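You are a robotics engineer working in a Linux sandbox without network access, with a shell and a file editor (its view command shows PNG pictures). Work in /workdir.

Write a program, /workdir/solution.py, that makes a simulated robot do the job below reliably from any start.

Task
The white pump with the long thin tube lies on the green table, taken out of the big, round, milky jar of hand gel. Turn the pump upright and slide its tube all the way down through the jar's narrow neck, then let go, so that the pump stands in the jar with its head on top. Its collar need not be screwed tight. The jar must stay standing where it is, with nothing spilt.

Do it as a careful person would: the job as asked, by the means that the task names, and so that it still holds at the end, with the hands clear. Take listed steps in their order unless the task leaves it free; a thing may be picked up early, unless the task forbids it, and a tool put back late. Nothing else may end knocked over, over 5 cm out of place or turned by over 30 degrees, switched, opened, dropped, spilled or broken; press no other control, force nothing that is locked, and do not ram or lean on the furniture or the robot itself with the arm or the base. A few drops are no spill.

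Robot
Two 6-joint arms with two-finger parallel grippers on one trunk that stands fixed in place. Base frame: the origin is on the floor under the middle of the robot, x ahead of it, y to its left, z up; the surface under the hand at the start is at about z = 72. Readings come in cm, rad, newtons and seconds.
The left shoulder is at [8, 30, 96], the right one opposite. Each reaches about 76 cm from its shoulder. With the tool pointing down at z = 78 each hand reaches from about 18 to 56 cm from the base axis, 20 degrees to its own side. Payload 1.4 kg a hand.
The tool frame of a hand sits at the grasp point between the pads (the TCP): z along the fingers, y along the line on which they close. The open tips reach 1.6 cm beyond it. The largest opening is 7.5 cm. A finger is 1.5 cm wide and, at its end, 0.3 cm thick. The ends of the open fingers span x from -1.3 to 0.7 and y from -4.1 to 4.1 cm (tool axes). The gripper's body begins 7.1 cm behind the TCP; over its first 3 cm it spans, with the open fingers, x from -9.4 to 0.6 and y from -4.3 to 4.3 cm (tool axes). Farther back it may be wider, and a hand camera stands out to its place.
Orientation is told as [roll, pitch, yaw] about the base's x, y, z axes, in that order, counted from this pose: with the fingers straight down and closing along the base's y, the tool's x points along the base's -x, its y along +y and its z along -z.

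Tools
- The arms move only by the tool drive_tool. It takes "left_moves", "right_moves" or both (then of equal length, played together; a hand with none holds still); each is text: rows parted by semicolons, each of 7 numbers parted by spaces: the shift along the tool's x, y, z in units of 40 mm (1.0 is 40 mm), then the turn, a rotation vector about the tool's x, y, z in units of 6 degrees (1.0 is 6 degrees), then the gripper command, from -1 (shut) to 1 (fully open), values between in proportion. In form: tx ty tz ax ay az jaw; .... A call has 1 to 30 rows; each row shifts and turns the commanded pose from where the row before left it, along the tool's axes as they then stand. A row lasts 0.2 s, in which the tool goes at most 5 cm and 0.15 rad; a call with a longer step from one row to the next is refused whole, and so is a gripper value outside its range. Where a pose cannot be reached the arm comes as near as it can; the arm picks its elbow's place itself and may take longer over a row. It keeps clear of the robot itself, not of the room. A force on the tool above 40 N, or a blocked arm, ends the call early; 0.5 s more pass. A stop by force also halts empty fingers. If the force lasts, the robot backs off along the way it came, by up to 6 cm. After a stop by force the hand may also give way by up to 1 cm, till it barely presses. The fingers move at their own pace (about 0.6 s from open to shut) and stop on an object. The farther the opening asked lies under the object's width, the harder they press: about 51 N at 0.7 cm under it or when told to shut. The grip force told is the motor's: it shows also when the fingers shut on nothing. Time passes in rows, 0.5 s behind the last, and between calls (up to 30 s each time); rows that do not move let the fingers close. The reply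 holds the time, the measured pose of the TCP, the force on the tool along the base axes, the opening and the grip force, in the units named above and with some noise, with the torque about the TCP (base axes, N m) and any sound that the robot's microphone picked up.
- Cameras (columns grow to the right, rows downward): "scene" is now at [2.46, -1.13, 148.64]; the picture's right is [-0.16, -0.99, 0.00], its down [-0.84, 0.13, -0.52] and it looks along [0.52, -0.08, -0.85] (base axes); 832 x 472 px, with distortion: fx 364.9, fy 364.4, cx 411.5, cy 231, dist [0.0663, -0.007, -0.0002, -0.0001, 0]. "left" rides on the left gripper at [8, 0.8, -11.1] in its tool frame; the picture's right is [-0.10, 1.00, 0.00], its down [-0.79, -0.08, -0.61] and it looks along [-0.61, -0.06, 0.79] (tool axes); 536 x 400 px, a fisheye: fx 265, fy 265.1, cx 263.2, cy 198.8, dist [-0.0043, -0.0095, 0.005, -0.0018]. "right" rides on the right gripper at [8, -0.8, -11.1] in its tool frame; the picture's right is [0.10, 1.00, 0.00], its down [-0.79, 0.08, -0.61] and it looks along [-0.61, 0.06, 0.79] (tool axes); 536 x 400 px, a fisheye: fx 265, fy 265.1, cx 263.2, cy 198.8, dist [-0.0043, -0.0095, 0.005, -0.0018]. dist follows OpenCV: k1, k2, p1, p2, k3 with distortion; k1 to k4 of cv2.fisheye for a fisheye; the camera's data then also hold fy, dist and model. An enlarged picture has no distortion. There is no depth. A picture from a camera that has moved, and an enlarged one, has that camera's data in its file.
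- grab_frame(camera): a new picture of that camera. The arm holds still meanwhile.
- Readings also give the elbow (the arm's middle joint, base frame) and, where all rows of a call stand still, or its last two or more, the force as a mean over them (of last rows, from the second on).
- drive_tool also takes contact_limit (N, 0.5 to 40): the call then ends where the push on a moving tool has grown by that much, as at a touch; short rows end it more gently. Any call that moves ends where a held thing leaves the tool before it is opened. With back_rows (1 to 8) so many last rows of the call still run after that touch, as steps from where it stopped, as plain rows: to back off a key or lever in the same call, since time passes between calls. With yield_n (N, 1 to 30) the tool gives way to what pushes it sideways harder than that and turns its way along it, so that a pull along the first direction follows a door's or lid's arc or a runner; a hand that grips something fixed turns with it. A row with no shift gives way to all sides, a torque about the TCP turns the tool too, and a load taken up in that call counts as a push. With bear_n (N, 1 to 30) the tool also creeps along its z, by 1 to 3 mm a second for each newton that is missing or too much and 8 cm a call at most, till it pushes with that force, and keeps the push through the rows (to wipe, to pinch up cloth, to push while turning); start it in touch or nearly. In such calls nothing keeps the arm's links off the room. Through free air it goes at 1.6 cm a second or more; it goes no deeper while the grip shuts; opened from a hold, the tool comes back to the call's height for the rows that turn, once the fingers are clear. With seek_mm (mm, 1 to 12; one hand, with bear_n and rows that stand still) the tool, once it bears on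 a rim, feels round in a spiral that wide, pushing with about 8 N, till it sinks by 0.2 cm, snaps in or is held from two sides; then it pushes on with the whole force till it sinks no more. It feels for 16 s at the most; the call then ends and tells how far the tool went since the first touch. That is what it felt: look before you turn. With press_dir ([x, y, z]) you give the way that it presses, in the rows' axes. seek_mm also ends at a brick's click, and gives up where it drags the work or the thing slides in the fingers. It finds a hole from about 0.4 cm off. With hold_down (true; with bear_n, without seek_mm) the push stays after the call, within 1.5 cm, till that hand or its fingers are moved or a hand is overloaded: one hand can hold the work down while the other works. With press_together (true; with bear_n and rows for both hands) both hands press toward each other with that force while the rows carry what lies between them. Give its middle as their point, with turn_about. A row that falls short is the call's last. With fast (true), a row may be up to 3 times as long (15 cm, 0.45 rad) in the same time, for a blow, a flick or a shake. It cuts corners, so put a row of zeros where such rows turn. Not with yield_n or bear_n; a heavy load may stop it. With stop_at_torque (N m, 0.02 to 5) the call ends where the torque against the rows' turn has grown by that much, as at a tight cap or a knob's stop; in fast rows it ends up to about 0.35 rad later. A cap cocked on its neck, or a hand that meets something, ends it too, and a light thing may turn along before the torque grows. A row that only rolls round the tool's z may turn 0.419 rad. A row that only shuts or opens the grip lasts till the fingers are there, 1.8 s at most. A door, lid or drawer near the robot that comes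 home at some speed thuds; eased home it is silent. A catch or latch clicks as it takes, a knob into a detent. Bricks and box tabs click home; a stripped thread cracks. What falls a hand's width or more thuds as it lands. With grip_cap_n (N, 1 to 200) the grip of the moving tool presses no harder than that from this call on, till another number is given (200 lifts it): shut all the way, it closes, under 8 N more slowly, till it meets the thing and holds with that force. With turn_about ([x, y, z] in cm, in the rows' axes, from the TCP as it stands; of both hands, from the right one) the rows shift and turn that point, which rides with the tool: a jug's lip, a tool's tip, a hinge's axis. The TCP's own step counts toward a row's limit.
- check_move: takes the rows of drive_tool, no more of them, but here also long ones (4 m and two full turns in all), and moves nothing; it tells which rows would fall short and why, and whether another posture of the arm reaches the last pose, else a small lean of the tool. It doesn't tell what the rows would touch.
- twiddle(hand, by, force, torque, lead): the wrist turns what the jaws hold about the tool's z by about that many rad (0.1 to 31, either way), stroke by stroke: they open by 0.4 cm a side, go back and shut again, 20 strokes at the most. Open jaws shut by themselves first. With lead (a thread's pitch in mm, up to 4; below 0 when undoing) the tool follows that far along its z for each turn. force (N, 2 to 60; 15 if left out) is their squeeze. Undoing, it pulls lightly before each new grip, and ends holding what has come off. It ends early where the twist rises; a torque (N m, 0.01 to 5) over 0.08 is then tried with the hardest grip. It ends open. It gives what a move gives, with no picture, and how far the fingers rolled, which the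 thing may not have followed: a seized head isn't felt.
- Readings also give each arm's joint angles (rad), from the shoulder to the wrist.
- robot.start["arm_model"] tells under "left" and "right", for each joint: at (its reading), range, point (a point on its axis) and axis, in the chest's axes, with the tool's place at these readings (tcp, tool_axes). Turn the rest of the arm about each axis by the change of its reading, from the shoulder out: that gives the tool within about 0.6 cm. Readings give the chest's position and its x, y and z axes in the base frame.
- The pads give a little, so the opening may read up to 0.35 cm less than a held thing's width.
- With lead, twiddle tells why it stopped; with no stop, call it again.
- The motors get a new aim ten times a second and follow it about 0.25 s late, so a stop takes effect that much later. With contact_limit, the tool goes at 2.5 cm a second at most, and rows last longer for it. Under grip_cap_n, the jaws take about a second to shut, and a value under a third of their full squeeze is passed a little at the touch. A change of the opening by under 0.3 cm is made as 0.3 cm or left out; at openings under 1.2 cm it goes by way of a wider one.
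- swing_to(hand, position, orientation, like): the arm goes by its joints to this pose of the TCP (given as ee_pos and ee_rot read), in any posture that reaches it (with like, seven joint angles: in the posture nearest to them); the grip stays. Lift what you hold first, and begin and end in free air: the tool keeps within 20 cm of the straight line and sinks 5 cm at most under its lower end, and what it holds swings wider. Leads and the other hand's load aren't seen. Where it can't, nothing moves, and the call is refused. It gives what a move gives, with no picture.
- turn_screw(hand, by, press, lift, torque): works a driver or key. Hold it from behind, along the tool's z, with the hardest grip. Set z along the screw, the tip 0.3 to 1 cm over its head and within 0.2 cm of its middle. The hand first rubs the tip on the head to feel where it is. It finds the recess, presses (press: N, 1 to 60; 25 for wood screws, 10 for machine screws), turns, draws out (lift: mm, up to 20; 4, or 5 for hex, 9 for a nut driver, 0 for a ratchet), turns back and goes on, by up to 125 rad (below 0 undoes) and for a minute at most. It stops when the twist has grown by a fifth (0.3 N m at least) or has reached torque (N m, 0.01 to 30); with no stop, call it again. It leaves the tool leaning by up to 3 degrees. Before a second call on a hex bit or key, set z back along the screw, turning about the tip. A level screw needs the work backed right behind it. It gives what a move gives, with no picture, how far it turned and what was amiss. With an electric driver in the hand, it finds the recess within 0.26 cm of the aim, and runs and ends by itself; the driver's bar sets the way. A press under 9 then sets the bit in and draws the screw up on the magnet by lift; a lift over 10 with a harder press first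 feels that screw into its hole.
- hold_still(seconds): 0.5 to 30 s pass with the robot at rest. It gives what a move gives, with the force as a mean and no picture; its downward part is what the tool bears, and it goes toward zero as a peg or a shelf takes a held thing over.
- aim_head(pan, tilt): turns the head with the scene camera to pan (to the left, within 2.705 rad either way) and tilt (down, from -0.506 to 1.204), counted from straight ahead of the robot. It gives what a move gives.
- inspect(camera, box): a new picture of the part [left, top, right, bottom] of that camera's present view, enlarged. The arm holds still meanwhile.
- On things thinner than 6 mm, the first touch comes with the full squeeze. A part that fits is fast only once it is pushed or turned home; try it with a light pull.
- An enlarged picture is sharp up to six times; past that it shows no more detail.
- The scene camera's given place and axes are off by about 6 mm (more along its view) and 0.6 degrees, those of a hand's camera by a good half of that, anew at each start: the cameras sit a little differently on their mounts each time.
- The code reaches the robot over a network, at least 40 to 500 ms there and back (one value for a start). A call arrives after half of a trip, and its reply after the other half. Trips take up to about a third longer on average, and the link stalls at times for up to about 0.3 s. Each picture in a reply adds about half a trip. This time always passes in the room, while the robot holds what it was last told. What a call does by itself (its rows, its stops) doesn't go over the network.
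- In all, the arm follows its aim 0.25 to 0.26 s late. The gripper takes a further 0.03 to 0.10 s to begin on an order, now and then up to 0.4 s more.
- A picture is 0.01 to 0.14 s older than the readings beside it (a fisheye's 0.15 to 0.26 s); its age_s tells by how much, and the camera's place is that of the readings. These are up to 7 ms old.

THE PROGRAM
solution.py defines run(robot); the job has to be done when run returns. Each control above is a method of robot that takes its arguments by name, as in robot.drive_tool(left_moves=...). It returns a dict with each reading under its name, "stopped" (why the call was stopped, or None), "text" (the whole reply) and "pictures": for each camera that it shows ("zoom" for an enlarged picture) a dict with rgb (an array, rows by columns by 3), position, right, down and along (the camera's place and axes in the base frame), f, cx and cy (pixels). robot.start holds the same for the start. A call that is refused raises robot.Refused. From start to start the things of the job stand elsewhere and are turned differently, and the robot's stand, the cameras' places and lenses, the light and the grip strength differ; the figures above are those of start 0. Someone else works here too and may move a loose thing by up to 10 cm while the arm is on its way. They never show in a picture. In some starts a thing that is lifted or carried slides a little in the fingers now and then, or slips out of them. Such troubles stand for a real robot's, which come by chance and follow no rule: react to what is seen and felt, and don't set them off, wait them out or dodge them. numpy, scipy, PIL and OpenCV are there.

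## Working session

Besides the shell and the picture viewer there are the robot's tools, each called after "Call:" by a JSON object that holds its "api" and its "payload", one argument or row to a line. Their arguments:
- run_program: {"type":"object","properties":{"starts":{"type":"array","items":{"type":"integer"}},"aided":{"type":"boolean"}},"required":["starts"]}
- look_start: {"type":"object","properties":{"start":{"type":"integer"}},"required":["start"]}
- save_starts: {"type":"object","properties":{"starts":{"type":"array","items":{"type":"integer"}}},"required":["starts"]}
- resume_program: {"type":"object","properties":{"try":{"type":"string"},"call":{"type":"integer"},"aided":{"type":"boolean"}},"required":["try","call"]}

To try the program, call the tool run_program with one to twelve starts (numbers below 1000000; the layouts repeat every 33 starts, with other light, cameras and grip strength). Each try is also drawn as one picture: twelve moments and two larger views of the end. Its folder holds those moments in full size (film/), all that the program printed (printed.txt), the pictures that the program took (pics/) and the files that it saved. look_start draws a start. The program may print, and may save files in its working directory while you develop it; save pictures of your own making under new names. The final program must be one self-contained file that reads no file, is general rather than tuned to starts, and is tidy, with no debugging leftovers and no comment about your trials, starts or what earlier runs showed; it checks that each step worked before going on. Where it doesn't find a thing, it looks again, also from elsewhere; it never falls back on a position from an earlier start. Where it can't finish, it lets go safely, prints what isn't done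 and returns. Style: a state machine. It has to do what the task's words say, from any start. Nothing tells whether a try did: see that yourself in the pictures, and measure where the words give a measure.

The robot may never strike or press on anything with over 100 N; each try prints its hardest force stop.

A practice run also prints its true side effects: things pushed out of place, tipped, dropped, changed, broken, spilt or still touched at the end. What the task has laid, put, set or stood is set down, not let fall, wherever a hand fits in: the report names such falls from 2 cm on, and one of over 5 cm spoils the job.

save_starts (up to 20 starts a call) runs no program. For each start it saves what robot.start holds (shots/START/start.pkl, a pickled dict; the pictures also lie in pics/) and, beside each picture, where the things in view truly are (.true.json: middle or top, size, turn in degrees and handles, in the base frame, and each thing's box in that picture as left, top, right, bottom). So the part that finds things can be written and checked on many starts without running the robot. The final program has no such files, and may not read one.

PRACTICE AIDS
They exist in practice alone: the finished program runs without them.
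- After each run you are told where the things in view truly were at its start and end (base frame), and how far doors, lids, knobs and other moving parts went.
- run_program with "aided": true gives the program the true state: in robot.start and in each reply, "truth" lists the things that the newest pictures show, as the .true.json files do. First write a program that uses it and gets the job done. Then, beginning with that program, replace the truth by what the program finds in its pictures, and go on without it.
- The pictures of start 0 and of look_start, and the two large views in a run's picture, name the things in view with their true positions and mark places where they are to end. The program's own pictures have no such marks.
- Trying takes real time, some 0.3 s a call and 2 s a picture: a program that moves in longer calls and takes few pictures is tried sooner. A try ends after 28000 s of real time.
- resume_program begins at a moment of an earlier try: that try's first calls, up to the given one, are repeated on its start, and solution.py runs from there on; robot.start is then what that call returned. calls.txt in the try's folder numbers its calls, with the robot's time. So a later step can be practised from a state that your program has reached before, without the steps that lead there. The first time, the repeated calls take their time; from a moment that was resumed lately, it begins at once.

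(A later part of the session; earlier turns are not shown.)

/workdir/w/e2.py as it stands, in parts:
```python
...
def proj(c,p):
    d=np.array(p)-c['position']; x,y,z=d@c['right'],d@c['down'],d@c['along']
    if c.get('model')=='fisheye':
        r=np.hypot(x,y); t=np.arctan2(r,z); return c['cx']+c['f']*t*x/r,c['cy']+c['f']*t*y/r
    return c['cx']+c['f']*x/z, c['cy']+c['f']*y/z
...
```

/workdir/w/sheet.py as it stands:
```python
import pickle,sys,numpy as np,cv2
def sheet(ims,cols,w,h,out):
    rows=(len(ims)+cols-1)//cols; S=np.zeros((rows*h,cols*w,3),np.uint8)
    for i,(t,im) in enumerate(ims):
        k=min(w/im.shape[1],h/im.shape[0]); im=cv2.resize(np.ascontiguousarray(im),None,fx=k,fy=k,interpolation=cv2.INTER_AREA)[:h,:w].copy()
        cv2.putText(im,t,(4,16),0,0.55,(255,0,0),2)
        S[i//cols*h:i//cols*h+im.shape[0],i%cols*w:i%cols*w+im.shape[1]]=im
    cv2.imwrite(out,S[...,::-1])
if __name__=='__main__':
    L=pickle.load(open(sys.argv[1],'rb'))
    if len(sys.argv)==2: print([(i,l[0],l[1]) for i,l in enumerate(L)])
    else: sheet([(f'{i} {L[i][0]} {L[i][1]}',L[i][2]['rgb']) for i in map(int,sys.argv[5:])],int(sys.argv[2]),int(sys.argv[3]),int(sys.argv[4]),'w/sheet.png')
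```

View /workdir/w/sheet.png

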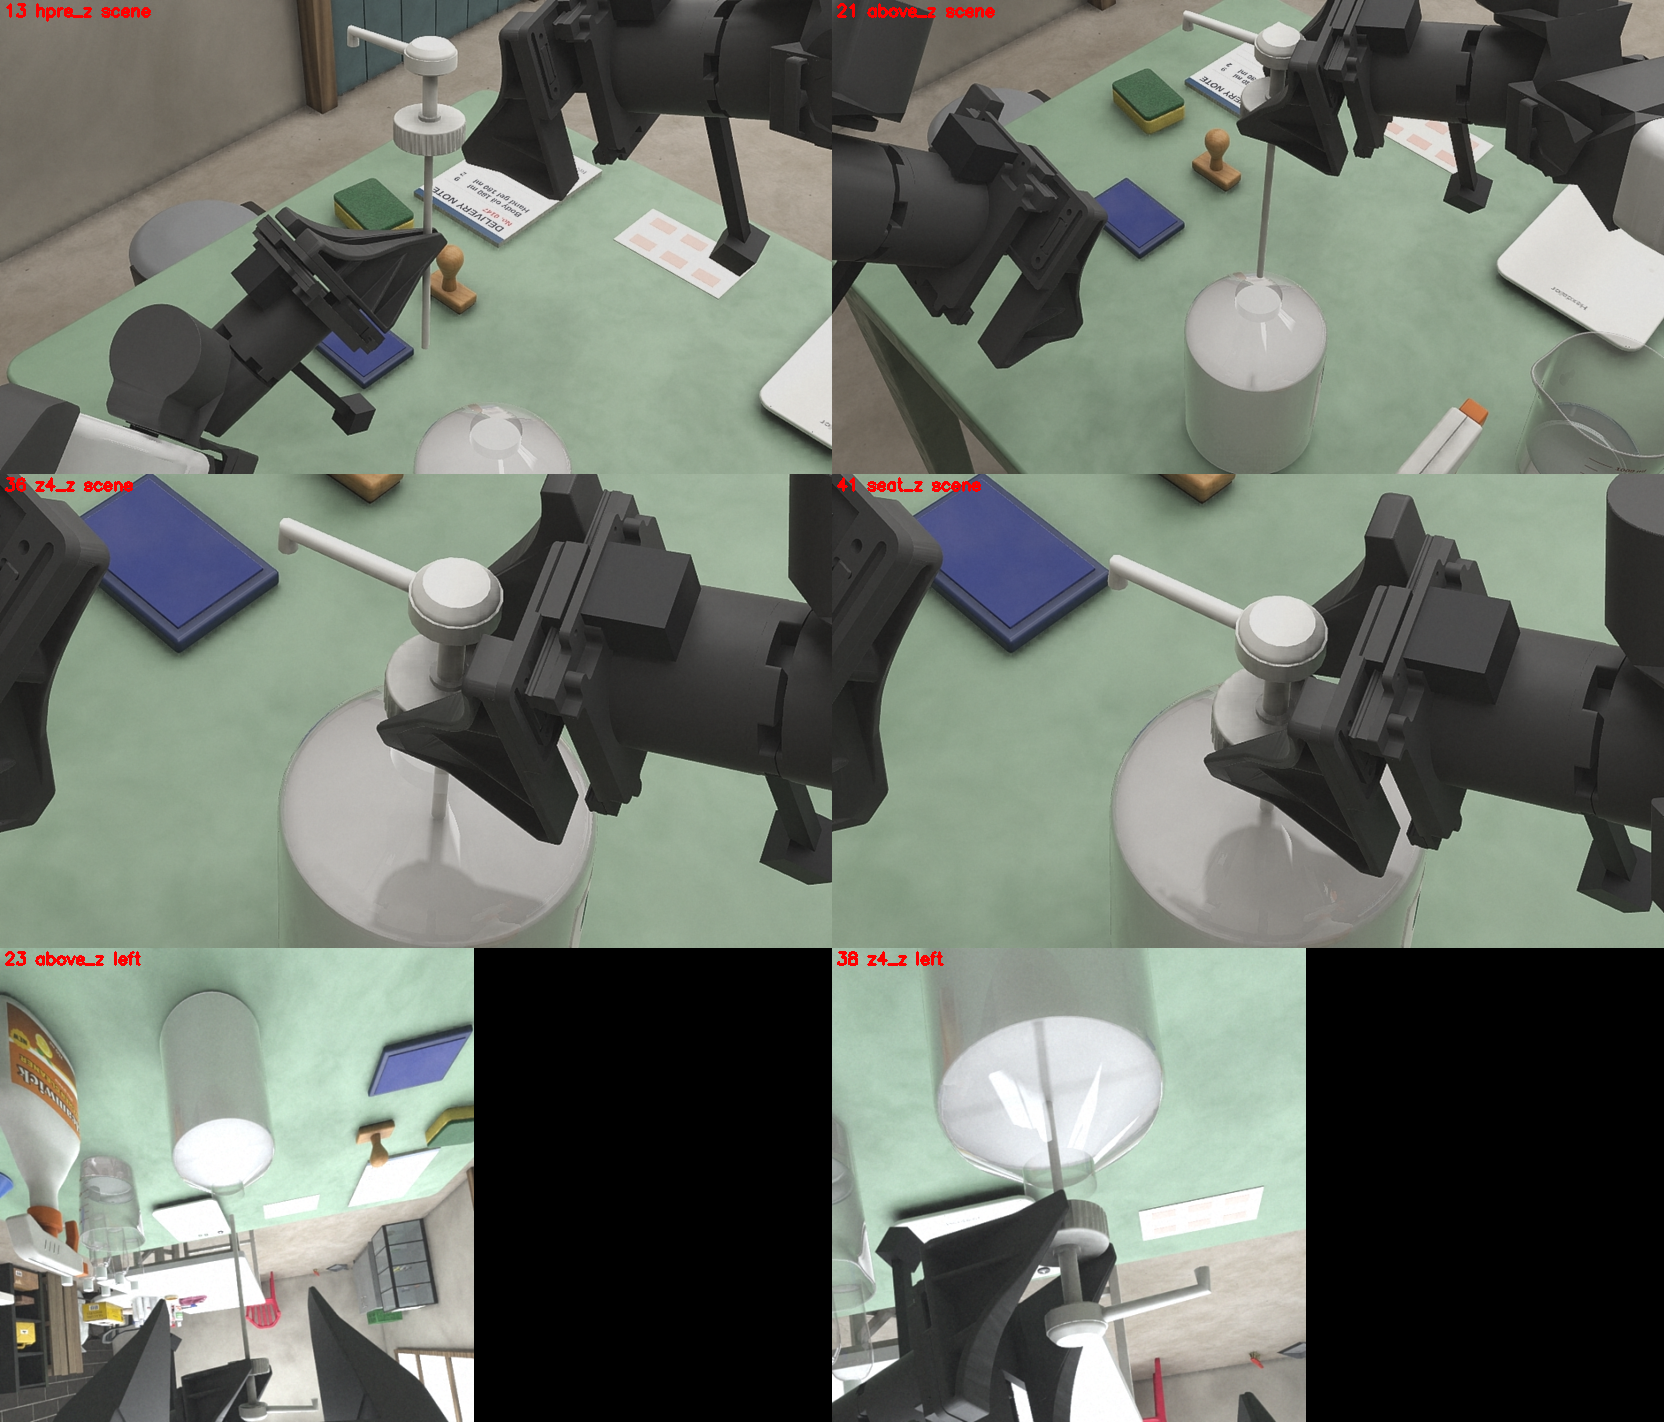

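```bash
cd /workdir; mkdir -p src; cat > src/a_geom.py <<'E'
import cv2
import numpy as np
from scipy import ndimage
from scipy.spatial import ConvexHull
from scipy.spatial.transform import Rotation

# ---------------------------------------------------------------- geometry (cm, rad)

UP = np.array([0.0, 0.0, 1.0])
HOME = np.diag([-1.0, 1.0, -1.0])
TABLE_Z = 72.0
rad = np.radians
norm = np.linalg.norm
inv = np.linalg.inv


def unit(v):
    v = np.asarray(v, float)
    return v / np.maximum(norm(v, axis=-1, keepdims=True), 1e-9)


def turn(vector):
    return cv2.Rodrigues(np.asarray(vector, float))[0]


def turn_vector(R):
    return Rotation.from_matrix(R).as_rotvec()


def turn_onto(a, b):
    """The least rotation that takes direction a to direction b."""
    c = np.cross(a, b)
    return turn(unit(c) * np.arctan2(norm(c), a @ b))


def pose(R, p):
    T = np.eye(4)
    T[:3, :3], T[:3, 3] = R, p
    return T


def shifted(T, d):
    return pose(T[:3, :3], T[:3, 3] + d)


def turned(T, R, pivot):
    return pose(R @ T[:3, :3], pivot + R @ (T[:3, 3] - pivot))


def backed(T, distance):
    return shifted(T, -distance * T[:3, 2])


def apply(T, points):
    return np.asarray(points, float) @ T[:3, :3].T + T[:3, 3]


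def axis_pose(point, axis):
    """Pose of a round body: its z runs along the axis."""
    return pose(turn_onto(UP, unit(axis)), point)


def heading(angle):
    return np.array([np.cos(angle), np.sin(angle), 0.0])


def bearing(v):
    return np.arctan2(v[1], v[0])


def angle_between(a, b):
    return np.arccos(np.clip(unit(a) @ unit(b), -1, 1))


def wrap(angle):
    return (angle + np.pi) % (2 * np.pi) - np.pi


def facing(azimuth, dip):
    """Tool axes with the fingers toward azimuth, dip below level, and the camera underneath."""
    return turn(UP * azimuth) @ turn([0, dip - np.pi / 2, 0]) @ HOME


def straight(A, B, step=2.0, swing=0.1):
    w, d = turn_vector(A[:3, :3].T @ B[:3, :3]), B[:3, 3] - A[:3, 3]
    n = int(max(1, np.ceil(norm(d) / step), np.ceil(norm(w) / swing)))
    return [pose(A[:3, :3] @ turn(w * k / n), A[:3, 3] + d * k / n) for k in range(1, n + 1)]

E
cat > src/c_view.py <<'E'

# ---------------------------------------------------------------- pictures and outline fitting

class View:
    """One picture with its camera and its colour edges."""

    def __init__(self, picture, hulls=()):
        self.rgb = np.asarray(picture["rgb"], np.float32)
        self.height, self.width = self.rgb.shape[:2]
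        axes = np.array([picture[k] for k in ("right", "down", "along")], float).T
        self.T = pose(Rotation.from_matrix(axes).as_matrix(), picture["position"])
        self.f = np.array([picture["f"], picture.get("fy", picture["f"])], float)
        self.centre = np.array([picture["cx"], picture["cy"]], float)
        self.model, self.dist = picture.get("model"), picture.get("dist")
        self.hulls = list(hulls)
        r, g, b = cv2.split(cv2.GaussianBlur(self.rgb, (0, 0), 0.9))
        self.green = (g - (r + b) / 2) / (r + g + b + 15)
        self.light = (r + g + b) / 3
        channels = np.dstack([self.light, 1.5 * (g - (r + b) / 2), 0.5 * (r - b)])
        gx = cv2.Scharr(channels, -1, 1, 0, scale=1 / 32)
        gy = cv2.Scharr(channels, -1, 0, 1, scale=1 / 32)
        self.tensor = np.dstack([(gx * gx).sum(2), (gx * gy).sum(2), (gy * gy).sum(2)])
        self.grain = max(0.5, float(np.sqrt(np.percentile(self.tensor[..., 0] + self.tensor[..., 2], 35))))
        self.maps = {}

    @property
    def eye(self):
        return self.T[:3, 3]

    def project(self, points):
        c = (np.asarray(points, float) - self.eye) @ self.T[:3, :3]
        if self.model == "fisheye":
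            r = np.maximum(norm(c[..., :2], axis=-1, keepdims=True), 1e-9)
            t = np.arctan2(r, c[..., 2:])
            xy = c[..., :2] / r * t * (1 + sum(k * np.minimum(t, 1.3) ** (2 * i + 2) for i, k in enumerate(self.dist)))
        else:
            xy = c[..., :2] / np.maximum(c[..., 2:], 1e-3)
            if self.dist is not None:
                r2 = np.minimum((xy ** 2).sum(-1, keepdims=True), 3.0)
                xy = xy * (1 + self.dist[0] * r2 + self.dist[1] * r2 ** 2)
        return xy * self.f + self.centre

    def inside(self, uv, border=2):
        return ((uv >= border) & (uv < np.array([self.width, self.height]) - 1 - border)).all(-1)

    def pixels_per_cm(self, point):
        d = np.asarray(point) - self.eye
        return self.f[0] / (norm(d) if self.model == "fisheye" else max(d @ self.T[:3, 2], 1.0))

    def sample(self, image, uv):
        flat = np.clip(uv, -9, 9999).astype(np.float32).reshape(-1, uv.shape[-2], 2)
        out = cv2.remap(image, flat, None, cv2.INTER_LINEAR, borderValue=0)
        return out.reshape(uv.shape[:-1] + image.shape[2:])

    def edge_strength(self, tensor, nx, ny):
        """Colour gradient across a line with normal (nx, ny), less the gradient along it."""
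        xx, xy, yy = tensor[..., 0], tensor[..., 1], tensor[..., 2]
        across = np.maximum(xx * nx * nx + 2 * xy * nx * ny + yy * ny * ny, 0)
        return np.maximum(np.sqrt(across) - 1.5 * np.sqrt(np.maximum(xx + yy - across, 0)), 0)

    def belief(self, strength):
        return strength ** 2 / (strength ** 2 + (2.0 * self.grain) ** 2)

    def edge_map(self, direction, slack):
        """Belief in an edge of one of 16 directions, spread over slack pixels."""
        if (direction, slack) not in self.maps:
            a = direction * np.pi / 16
            belief = self.belief(self.edge_strength(self.tensor, np.cos(a), np.sin(a))).astype(np.float32)
            self.maps[direction, slack] = cv2.GaussianBlur(cv2.dilate(belief, np.ones((slack, slack))), (0, 0), slack / 3)
        return self.maps[direction, slack]


def behind_hull(points, eye, planes):
    """Which points a convex body hides from the eye."""
    height = points @ planes[:, :3].T + planes[:, 3]
    rate = (eye - points) @ planes[:, :3].T
    cross = -height / np.where(np.abs(rate) < 1e-9, 1e-9, rate)
    enter = np.maximum(np.where(rate < 0, cross, -np.inf).max(1), 0)
    return enter < np.minimum(np.where(rate >= 0, cross, np.inf).min(1), 1)


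def behind_drum(points, eye, radius, low, high):
    """Which points an upright cylinder about the origin hides from the eye."""
    d = eye - points
    a, b = (d[:, :2] ** 2).sum(1) + 1e-9, (points[:, :2] * d[:, :2]).sum(1)
    square = b * b - a * ((points[:, :2] ** 2).sum(1) - radius ** 2)
    root = np.sqrt(np.maximum(square, 0))
    ends = (np.array([[low], [high]]) - points[:, 2]) / np.where(np.abs(d[:, 2]) < 1e-9, 1e-9, d[:, 2])
    enter = np.maximum(np.maximum((-b - root) / a, ends.min(0)), 0)
    return (square > 0) & (enter < np.minimum(np.minimum((-b + root) / a, ends.max(0)), 1))


def outline(view, drums, T, spacing=4.0):
    """Visible outline of a stack of cylinders: points, pixels, pixel normals and the cylinder of each."""
    eye = apply(inv(T), view.eye)
    points, tangents, parts = [], [], []
    for part, (radius, low, high) in enumerate(drums):
        step = max(spacing / view.pixels_per_cm(apply(T, [0, 0, (low + high) / 2])), 0.12)
        grazing = np.arccos(min(radius / norm(eye[:2]), 1.0))
        run = (high - low) * max(np.sin(angle_between(eye - UP * (low + high) / 2, UP)), 0.3)
        n = max(int(run / step), 1)
        for side in (-grazing, grazing):
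            points.append(radius * heading(bearing(eye) + side) + np.outer(low + (np.arange(n) + 0.5) / n * (high - low), UP))
            tangents.append(np.tile(UP, (n, 1)))
        n = max(int(2 * np.pi * radius / step), 8)
        around = (np.arange(n) + 0.5) / n * 2 * np.pi - np.pi
        for level, face_shows in ((low, eye[2] < low), (high, eye[2] > high)):
            a = bearing(eye) + around[face_shows | (np.abs(around) < grazing)]
            points.append(np.c_[radius * np.cos(a), radius * np.sin(a), level + 0 * a])
            tangents.append(np.c_[-np.sin(a), np.cos(a), 0 * a])
        parts += [part] * (sum(map(len, points)) - len(parts))
    points, tangents, parts = np.vstack(points), np.vstack(tangents), np.array(parts)
    seen = np.ones(len(points), bool)
    for part, drum in enumerate(drums):
        seen &= (parts == part) | ~behind_drum(points, eye, *drum)
    points, tangents = apply(T, points), tangents @ T[:3, :3].T
    for planes in view.hulls:
        seen &= ~behind_hull(points, view.eye, planes)
    uv = view.project(points)
    along = unit(view.project(points + 0.01 * tangents) - uv)
    seen &= view.inside(uv)
    return points[seen], uv[seen], along[seen, ::-1] * [1, -1], parts[seen]


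def nearest_edges(view, uv, normals, reach):
    """For each outline point the offset to the likeliest edge along its normal, and the belief in it."""
    steps = np.arange(-np.ceil(2.5 * reach + 1), np.ceil(2.5 * reach + 1) + 0.1, 0.5)
    tensor = view.sample(view.tensor, uv[:, None] + steps[:, None] * normals[:, None])
    s = view.edge_strength(tensor, normals[:, :1], normals[:, 1:])
    before, here, after = s[:, :-2], s[:, 1:-1], s[:, 2:]
    place = steps[1:-1] + 0.25 * np.clip((before - after) / np.minimum(before - 2 * here + after, -1e-6), -1, 1)
    belief = view.belief(here) * np.sqrt(here / (here.max(1, keepdims=True) + 1e-6)) ** 0.5
    belief *= ((here >= before) & (here > after)) * np.exp(-0.5 * (place / reach) ** 2)
    rows, best = np.arange(len(uv)), belief.argmax(1)
    return place[rows, best], belief[rows, best]


def agreement(view, drums, T):
    """The mean belief in edges on the visible outline, and the number of points it rests on."""
    _, uv, normals, _ = outline(view, drums, T)
    if len(uv) < 10:
        return 0.0, 0
    return float(nearest_edges(view, uv, normals, 1.3)[1].mean()), len(uv)


def refine(views, drums, start, expected, pivot, spread, reaches=(5, 4, 3, 2, 2, 1.5, 1.2, 1.2)):
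    """Pulls the outline onto the edges of all views.

    spread holds the standard deviations of the shift and of the turn about pivot from the expected pose.
    """
    T, stiffness = start, np.diag(1 / np.asarray(spread, float) ** 2)
    anchor = apply(inv(expected), pivot)
    for reach in reaches:
        centre = apply(T, anchor)
        H = stiffness.copy()
        g = -stiffness @ np.r_[centre - pivot, turn_vector(T[:3, :3] @ expected[:3, :3].T)]
        for view in views:
            points, uv, normals, _ = outline(view, drums, T)
            if len(points) < 10:
                continue
            offset, belief = nearest_edges(view, uv, normals, reach)
            pull = np.stack([((view.project(points + 0.01 * e) - uv) * normals).sum(1) / 0.01 for e in np.eye(3)], 1)
            J = np.hstack([pull, np.cross(points - centre, pull)])
            weight = belief / (1.5 * reach) ** 2
            H += J.T @ (J * weight[:, None])
            g += J.T @ (offset * weight)
        step = np.linalg.solve(H, g)
        T = shifted(turned(T, turn(step[3:]), centre), step[:3])
    return T


def slide(view, drums, T, distance, slack=3):
    """Slides the outline over the picture by up to distance cm; gives the best match and its pose."""
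    points, uv, normals, _ = outline(view, drums, T, spacing=6.0)
    if len(points) < 12:
        return 0.0, T
    middle = points.mean(0)
    span = int(min(distance * view.pixels_per_cm(middle), 160)) + 1
    total = np.zeros((2 * span + 1, 2 * span + 1), np.float32)
    directions = np.round(np.arctan2(normals[:, 1], normals[:, 0]) * 16 / np.pi).astype(int) % 16
    for (u, v), direction in zip(np.round(uv).astype(int), directions):
        u0, v0 = max(u - span, 0), max(v - span, 0)
        patch = view.edge_map(direction, slack)[v0:v + span + 1, u0:u + span + 1]
        total[v0 - v + span:v0 - v + span + patch.shape[0], u0 - u + span:u0 - u + span + patch.shape[1]] += patch
    v, u = np.unravel_index(total.argmax(), total.shape)
    rates = np.stack([(view.project(middle + 0.1 * e) - view.project(middle)) / 0.1 for e in np.eye(3)], 1)
    across = np.linalg.pinv(rates) @ [u - span, v - span]
    return float(total[v, u]) / len(points), shifted(T, across)

E
cat > w/dev.py <<'E'
import glob,pickle,sys,json,time
exec(''.join(open(f).read() for f in sorted(glob.glob('/workdir/src/[a-y]_*.py'))))
np.set_printoptions(precision=2,suppress=True,linewidth=170)
sys.path.insert(0,'/workdir/w')
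from sheet import sheet
def true_pump(tr):
    d={t['name']:t for t in tr}
    if 'pump collar' not in d: return None
    c=np.array(d['pump collar']['centre'])
    if 'hand gel spout' in d: a=unit(np.array(d['hand gel spout']['pivot'])-c)
    elif 'hand gel pump' in d: a=unit(np.array(d['hand gel pump']['centre'])-c)
    else: return None
    return axis_pose(c+9.7*a,a)
def true_jar(tr):
    d={t['name']:t for t in tr}
    if 'hand gel pump jar' in d: c=d['hand gel pump jar']['centre']; return pose(np.eye(3),[c[0],c[1],72])
def overlay(view,items,k=1,crop=None):
    im=cv2.resize(view.rgb.astype(np.uint8),None,fx=k,fy=k,interpolation=cv2.INTER_CUBIC)
    alluv=[]
    for drums,T,col in items:
        if T is None: continue
        _,uv,n,_=outline(view,drums,T); alluv.append(uv)
        for u,v in (uv+0.5)*k-0.5: cv2.circle(im,(int(round(u)),int(round(v))),1 if k>1.5 else 0,col,-1)
    if crop is not None:
        uv=np.vstack(alluv)
        if len(uv):
            a=np.maximum((uv.min(0)-crop)*k,0).astype(int); b=((uv.max(0)+crop)*k).astype(int); im=im[a[1]:b[1],a[0]:b[0]]
    return im
E
cat > w/t1.py <<'E'
exec(open('/workdir/w/dev.py').read())
L=pickle.load(open('runs/005_start0/log.pkl','rb'))
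PUMP=[(0.35,-19.4,-0.3),(2.35,-1.9,0),(0.55,0,3),(1.6,3.0,4.2)]
JAR=[(6.25,0.2,15.0)]
ims=[]
for i,dr,tf in ((3,PUMP,true_pump),(13,PUMP,true_pump),(11,PUMP,true_pump),(1,PUMP,true_pump),(21,JAR,true_jar),(23,JAR,true_jar)):
    v=View(L[i][2]); T0=tf(L[i][3]); t=time.time()
    s,T=slide(v,dr,T0,3.0,5)
    T=refine([v],dr,T,T0,v.eye,[1,1,1,.07,.07,.07])
    print(i,v.grain,s,agreement(v,dr,T),T[:3,3]-T0[:3,3],np.degrees(angle_between(T[:3,2],T0[:3,2])),time.time()-t)
    ims.append((str(i),overlay(v,[(dr,T,(255,0,0))],3,10)))
sheet(ims,3,550,650,'w/sheet.png')
E
python3 w/t1.py
```

```text
3 0.5676789879798889 0.6553553067720853 (0.34890880396528773, 236) [-0.82 -0.84 -0.48] 0.35464336242210925 0.29907846450805664
13 0.6362451910972595 0.8273644954600232 (0.45145697506756954, 275) [ 0.79 -0.75 -1.45] 1.6503721316365532 0.13830947875976562
11 0.8202377557754517 0.6384401390020796 (0.39283360385484073, 198) [ 0.37  0.12 -1.27] 2.6491990537198564 0.09315276145935059
1 1.0746710300445557 0.8253838559414478 (0.7105792769178609, 136) [ 0.31  0.44 -1.96] 0.21155092401529713 0.11627888679504395
21 0.6388171911239624 0.9046071171760559 (0.7918084406520538, 179) [-0.69 -0.95 -0.82] 0.7251157793655444 0.20810651779174805
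23 1.1835033893585205 0.8916100469128839 (0.7816742876800575, 174) [-0.94 -0.38 -2.01] 2.5768317305108357 0.1431899070739746
```

View /workdir/w/sheet.png

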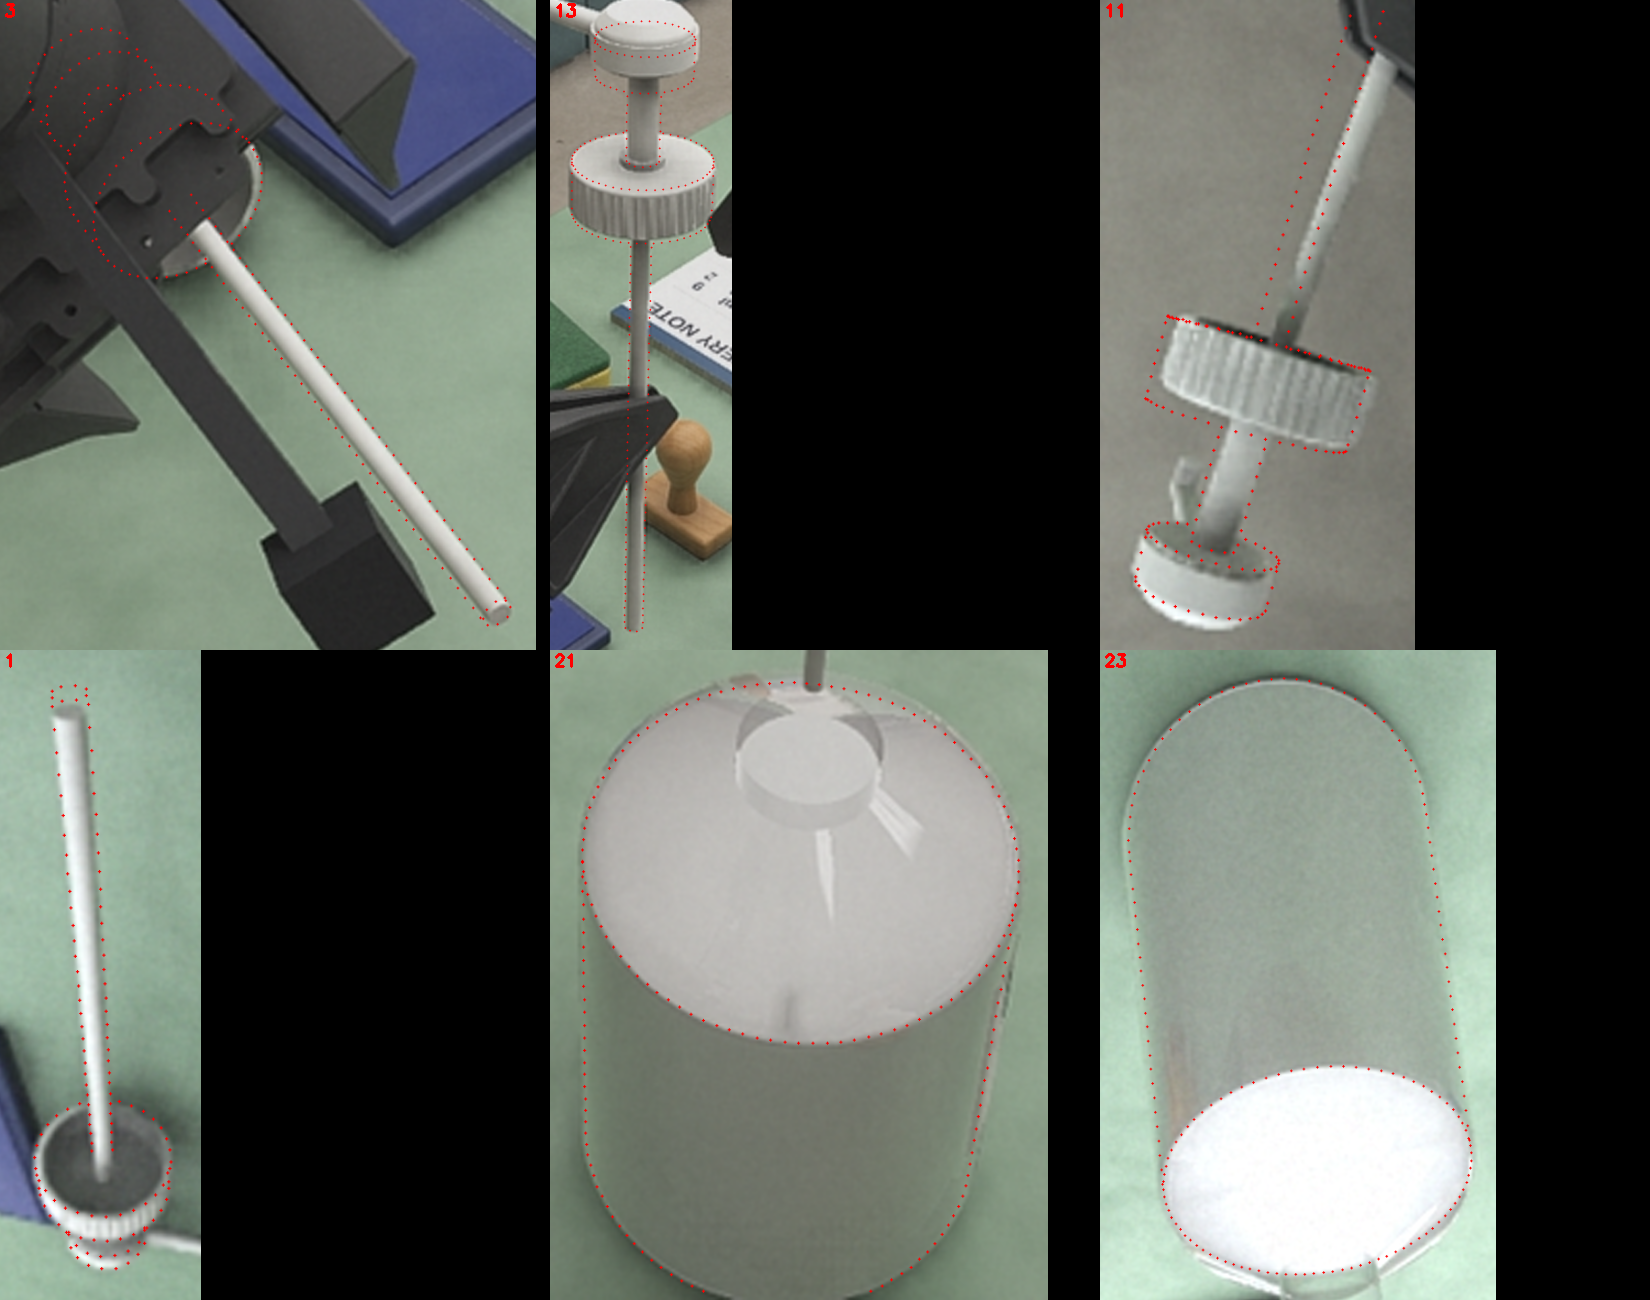

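```bash
cd /workdir; cat > w/t2.py <<'E'
exec(open('/workdir/w/dev.py').read())
L=pickle.load(open('runs/005_start0/log.pkl','rb'))
L3=pickle.load(open('shots/0/start.pkl','rb'))
from PIL import Image
def load(f):
    c=json.load(open(f+'.json')); c['rgb']=np.array(Image.open(f+'.png').convert('RGB')); return c
def mk(p): return [(p[0],p[1],-0.3),(p[2],p[3],0),(p[4],0,p[6]),(p[5],p[6],p[7])]
def mkj(p): return [(p[0],p[1],p[2])]
def opt(data,mk,p,fixed=()):
    Ts=[]
    for v,T0 in data:
        s,T=slide(v,mk(p),T0,3.0,5); Ts.append(refine([v],mk(p),T,T0,v.eye,[1,1,1,.07,.07,.07]))
    def sc(p,Ts):
        o=[refine([v],mk(p),T,T0,v.eye,[1,1,1,.07,.07,.07],(2,1.5,1.2)) for (v,T0),T in zip(data,Ts)]
        return np.mean([agreement(v,mk(p),T)[0] for (v,_),T in zip(data,o)]),o
    best,Ts=sc(p,Ts)
    for d in (0.3,0.15,0.08,0.04,0.02,0.02,0.01):
        for i in range(len(p)):
            if i in fixed: continue
            for s in (d,-d):
                q=list(p); q[i]+=s
                if q[0]<0.1: continue
                b,o=sc(q,Ts)
                if b>best: best,Ts,p=b,o,q
        print(d,best,np.array(p))
    for (v,T0),T in zip(data,Ts): print(agreement(v,mk(p),T),T[:3,3]-T0[:3,3],(T[:3,3]-T0[:3,3])@unit(T0[:3,3]-v.eye),np.degrees(angle_between(T[:3,2],T0[:3,2])))
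    return p,Ts
T0=true_pump(L[0][3])
data=[(View(load('runs/003_start0/pics/00%d_zoom'%i)),T0) for i in (3,6)]+[(View(L[i][2]),true_pump(L[i][3])) for i in (10,13,11,14,1,4)]
p,Ts=opt(data,mk,[0.26,-19.2,2.33,-1.8,0.5,1.6,3.5,4.6],fixed=(2,))
ims=[(str(i),overlay(v,[(mk(p),T,(255,0,0))],3,10)) for i,((v,_),T) in enumerate(zip(data,Ts))]
J=true_jar(L[0][3])
dj=[(View(load('runs/003_start0/pics/00%d_zoom'%i)),J) for i in (4,)]+[(View(L[i][2]),J) for i in (21,23,28)]
p,Ts=opt(dj,mkj,[6.25,0.2,15.0],fixed=(0,))
sheet(ims[1:2]+ims[3:6],4,400,700,'w/sheet.png')
E
python3 w/t2.py
```

```text
Traceback (most recent call last):
ValueError: not enough values to unpack (expected 2, got 0)

During handling of the above exception, another exception occurred:

Traceback (most recent call last):
  File "/workdir/w/t2.py", line 30, in <module>
    p,Ts=opt(data,mk,[0.26,-19.2,2.33,-1.8,0.5,1.6,3.5,4.6],fixed=(2,))
         ~~~^^^^^^^^^^^^^^^^^^^^^^^^^^^^^^^^^^^^^^^^^^^^^^^^^^^^^^^^^^^
  File "/workdir/w/t2.py", line 12, in opt
    s,T=slide(v,mk(p),T0,3.0,5); Ts.append(refine([v],mk(p),T,T0,v.eye,[1,1,1,.07,.07,.07]))
        ~~~~~^^^^^^^^^^^^^^^^^^
  File "<string>", line 262, in slide
  File "<string>", line 183, in outline
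numpy.linalg.LinAlgError: 0-dimensional array given. Array must be at least two-dimensional
```

View /workdir/w/sheet.png

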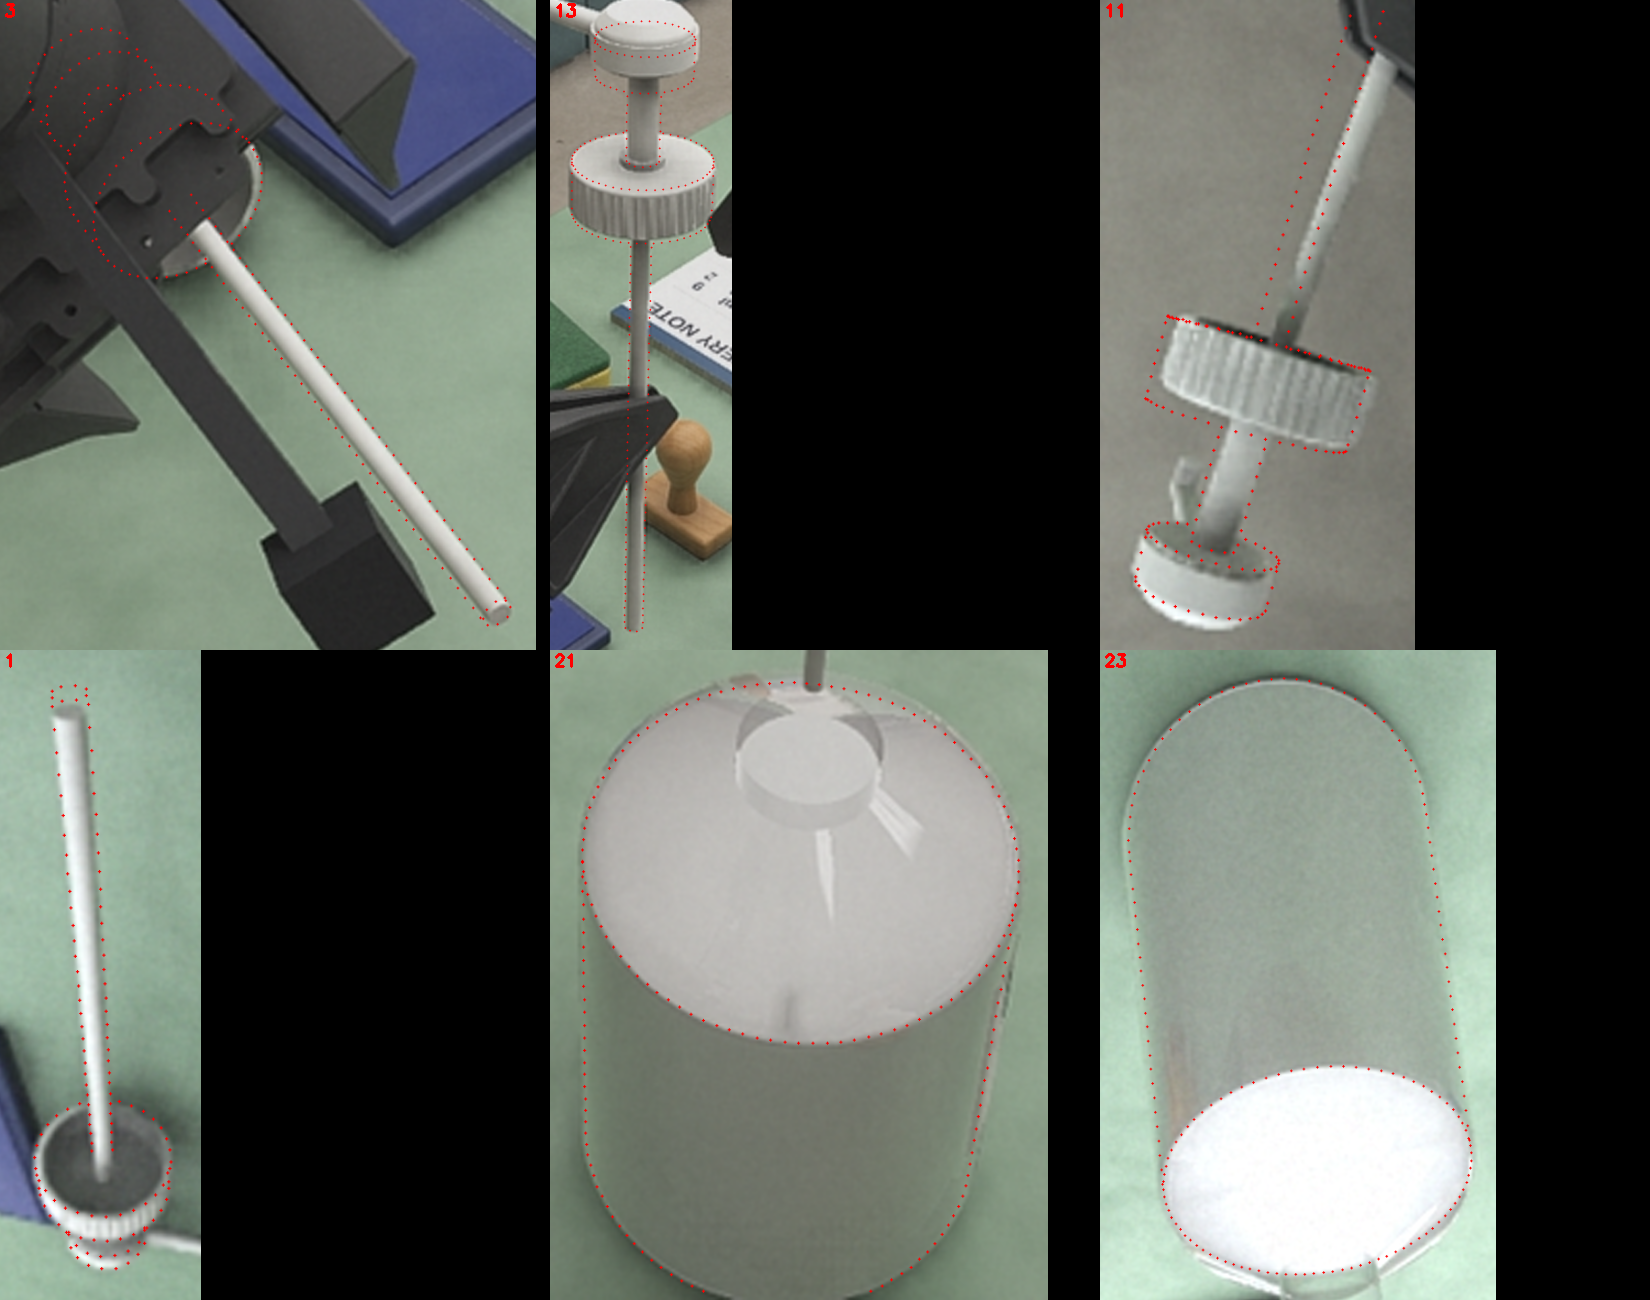

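```bash
cd /workdir; sed -i 's/^T0=true_pump(L\[0\]\[3\])/T0=true_pump(json.load(open("shots\/0\/pics\/000_scene.true.json"))["things"])/; s/true_pump(L\[i\]\[3\])) for i in (10,13,11,14,1,4)\]/true_pump(L[i][3]) if i>4 else T0) for i in (10,13,11,14,1,4)]/' w/t2.py; python3 w/t2.py 2>&1 | tail -32
```

```text
0.3 0.6882132370609869 [  0.26 -18.9    2.33  -1.8    0.5    1.6    3.5    4.6 ]
0.15 0.7203051160760945 [  0.26 -18.9    2.33  -1.65   0.5    1.6    3.5    4.75]
0.08 0.7239678579652805 [  0.26 -18.98   2.33  -1.65   0.5    1.6    3.58   4.75]
0.04 0.7318896262704018 [  0.22 -18.98   2.33  -1.61   0.46   1.64   3.62   4.75]
0.02 0.7398275115076975 [  0.24 -18.98   2.33  -1.59   0.48   1.64   3.6    4.75]
0.02 0.7416581985416656 [  0.24 -18.96   2.33  -1.57   0.48   1.62   3.6    4.73]
0.01 0.7420301419320517 [  0.24 -18.96   2.33  -1.57   0.49   1.62   3.6    4.73]
(0.802162914666441, 240) [-1.4  -1.13 -0.03] -1.0479419493492947 0.4842730148288113
(0.7838706066617457, 372) [-1.17 -1.09 -0.33] -0.6629307425646309 0.8480837084312352
(0.7372993105272093, 284) [-1.26 -0.71 -0.14] -0.9771914560307162 0.6018581309894223
(0.7540533802307267, 284) [-1.13 -0.71 -0.26] -0.7939691942267857 0.7789519672119183
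(0.7093818759337976, 201) [ 0.17  0.2  -1.57] 0.08038665946489736 6.162149661699635
(0.6745361553777551, 279) [ 0.53  0.47 -1.68] 0.045698912149194915 6.159163827179385
(0.7985627896194123, 134) [ 0.03  0.27 -1.86] 1.1066749681191559 1.1623666220047866
(0.6763741024393262, 121) [ 0.72  0.48 -1.48] 1.3166862116796396 1.4091784673006582
0.3 0.7398685848333942 [ 6.25  0.2  15.  ]
0.15 0.7407028536290688 [ 6.25  0.2  15.15]
0.08 0.7413868686274153 [ 6.25  0.28 15.15]
0.04 0.7431399672545391 [ 6.25  0.32 15.15]
0.02 0.7431399672545391 [ 6.25  0.32 15.15]
0.02 0.7431399672545391 [ 6.25  0.32 15.15]
0.01 0.7431399672545391 [ 6.25  0.32 15.15]
(0.7721863233853542, 316) [-0.63 -0.89 -0.77] 0.3932376037951587 0.2794238484505756
(0.790553062980454, 179) [-0.66 -0.96 -1.  ] 0.5794586170740084 0.6997981253464925
(0.784926675989569, 174) [-0.92 -0.41 -2.19] 1.5005996311552796 2.5570922399863694
(0.6248938066627795, 260) [-1.04  0.   -1.38] 0.6307183963395743 1.475680192713274
```

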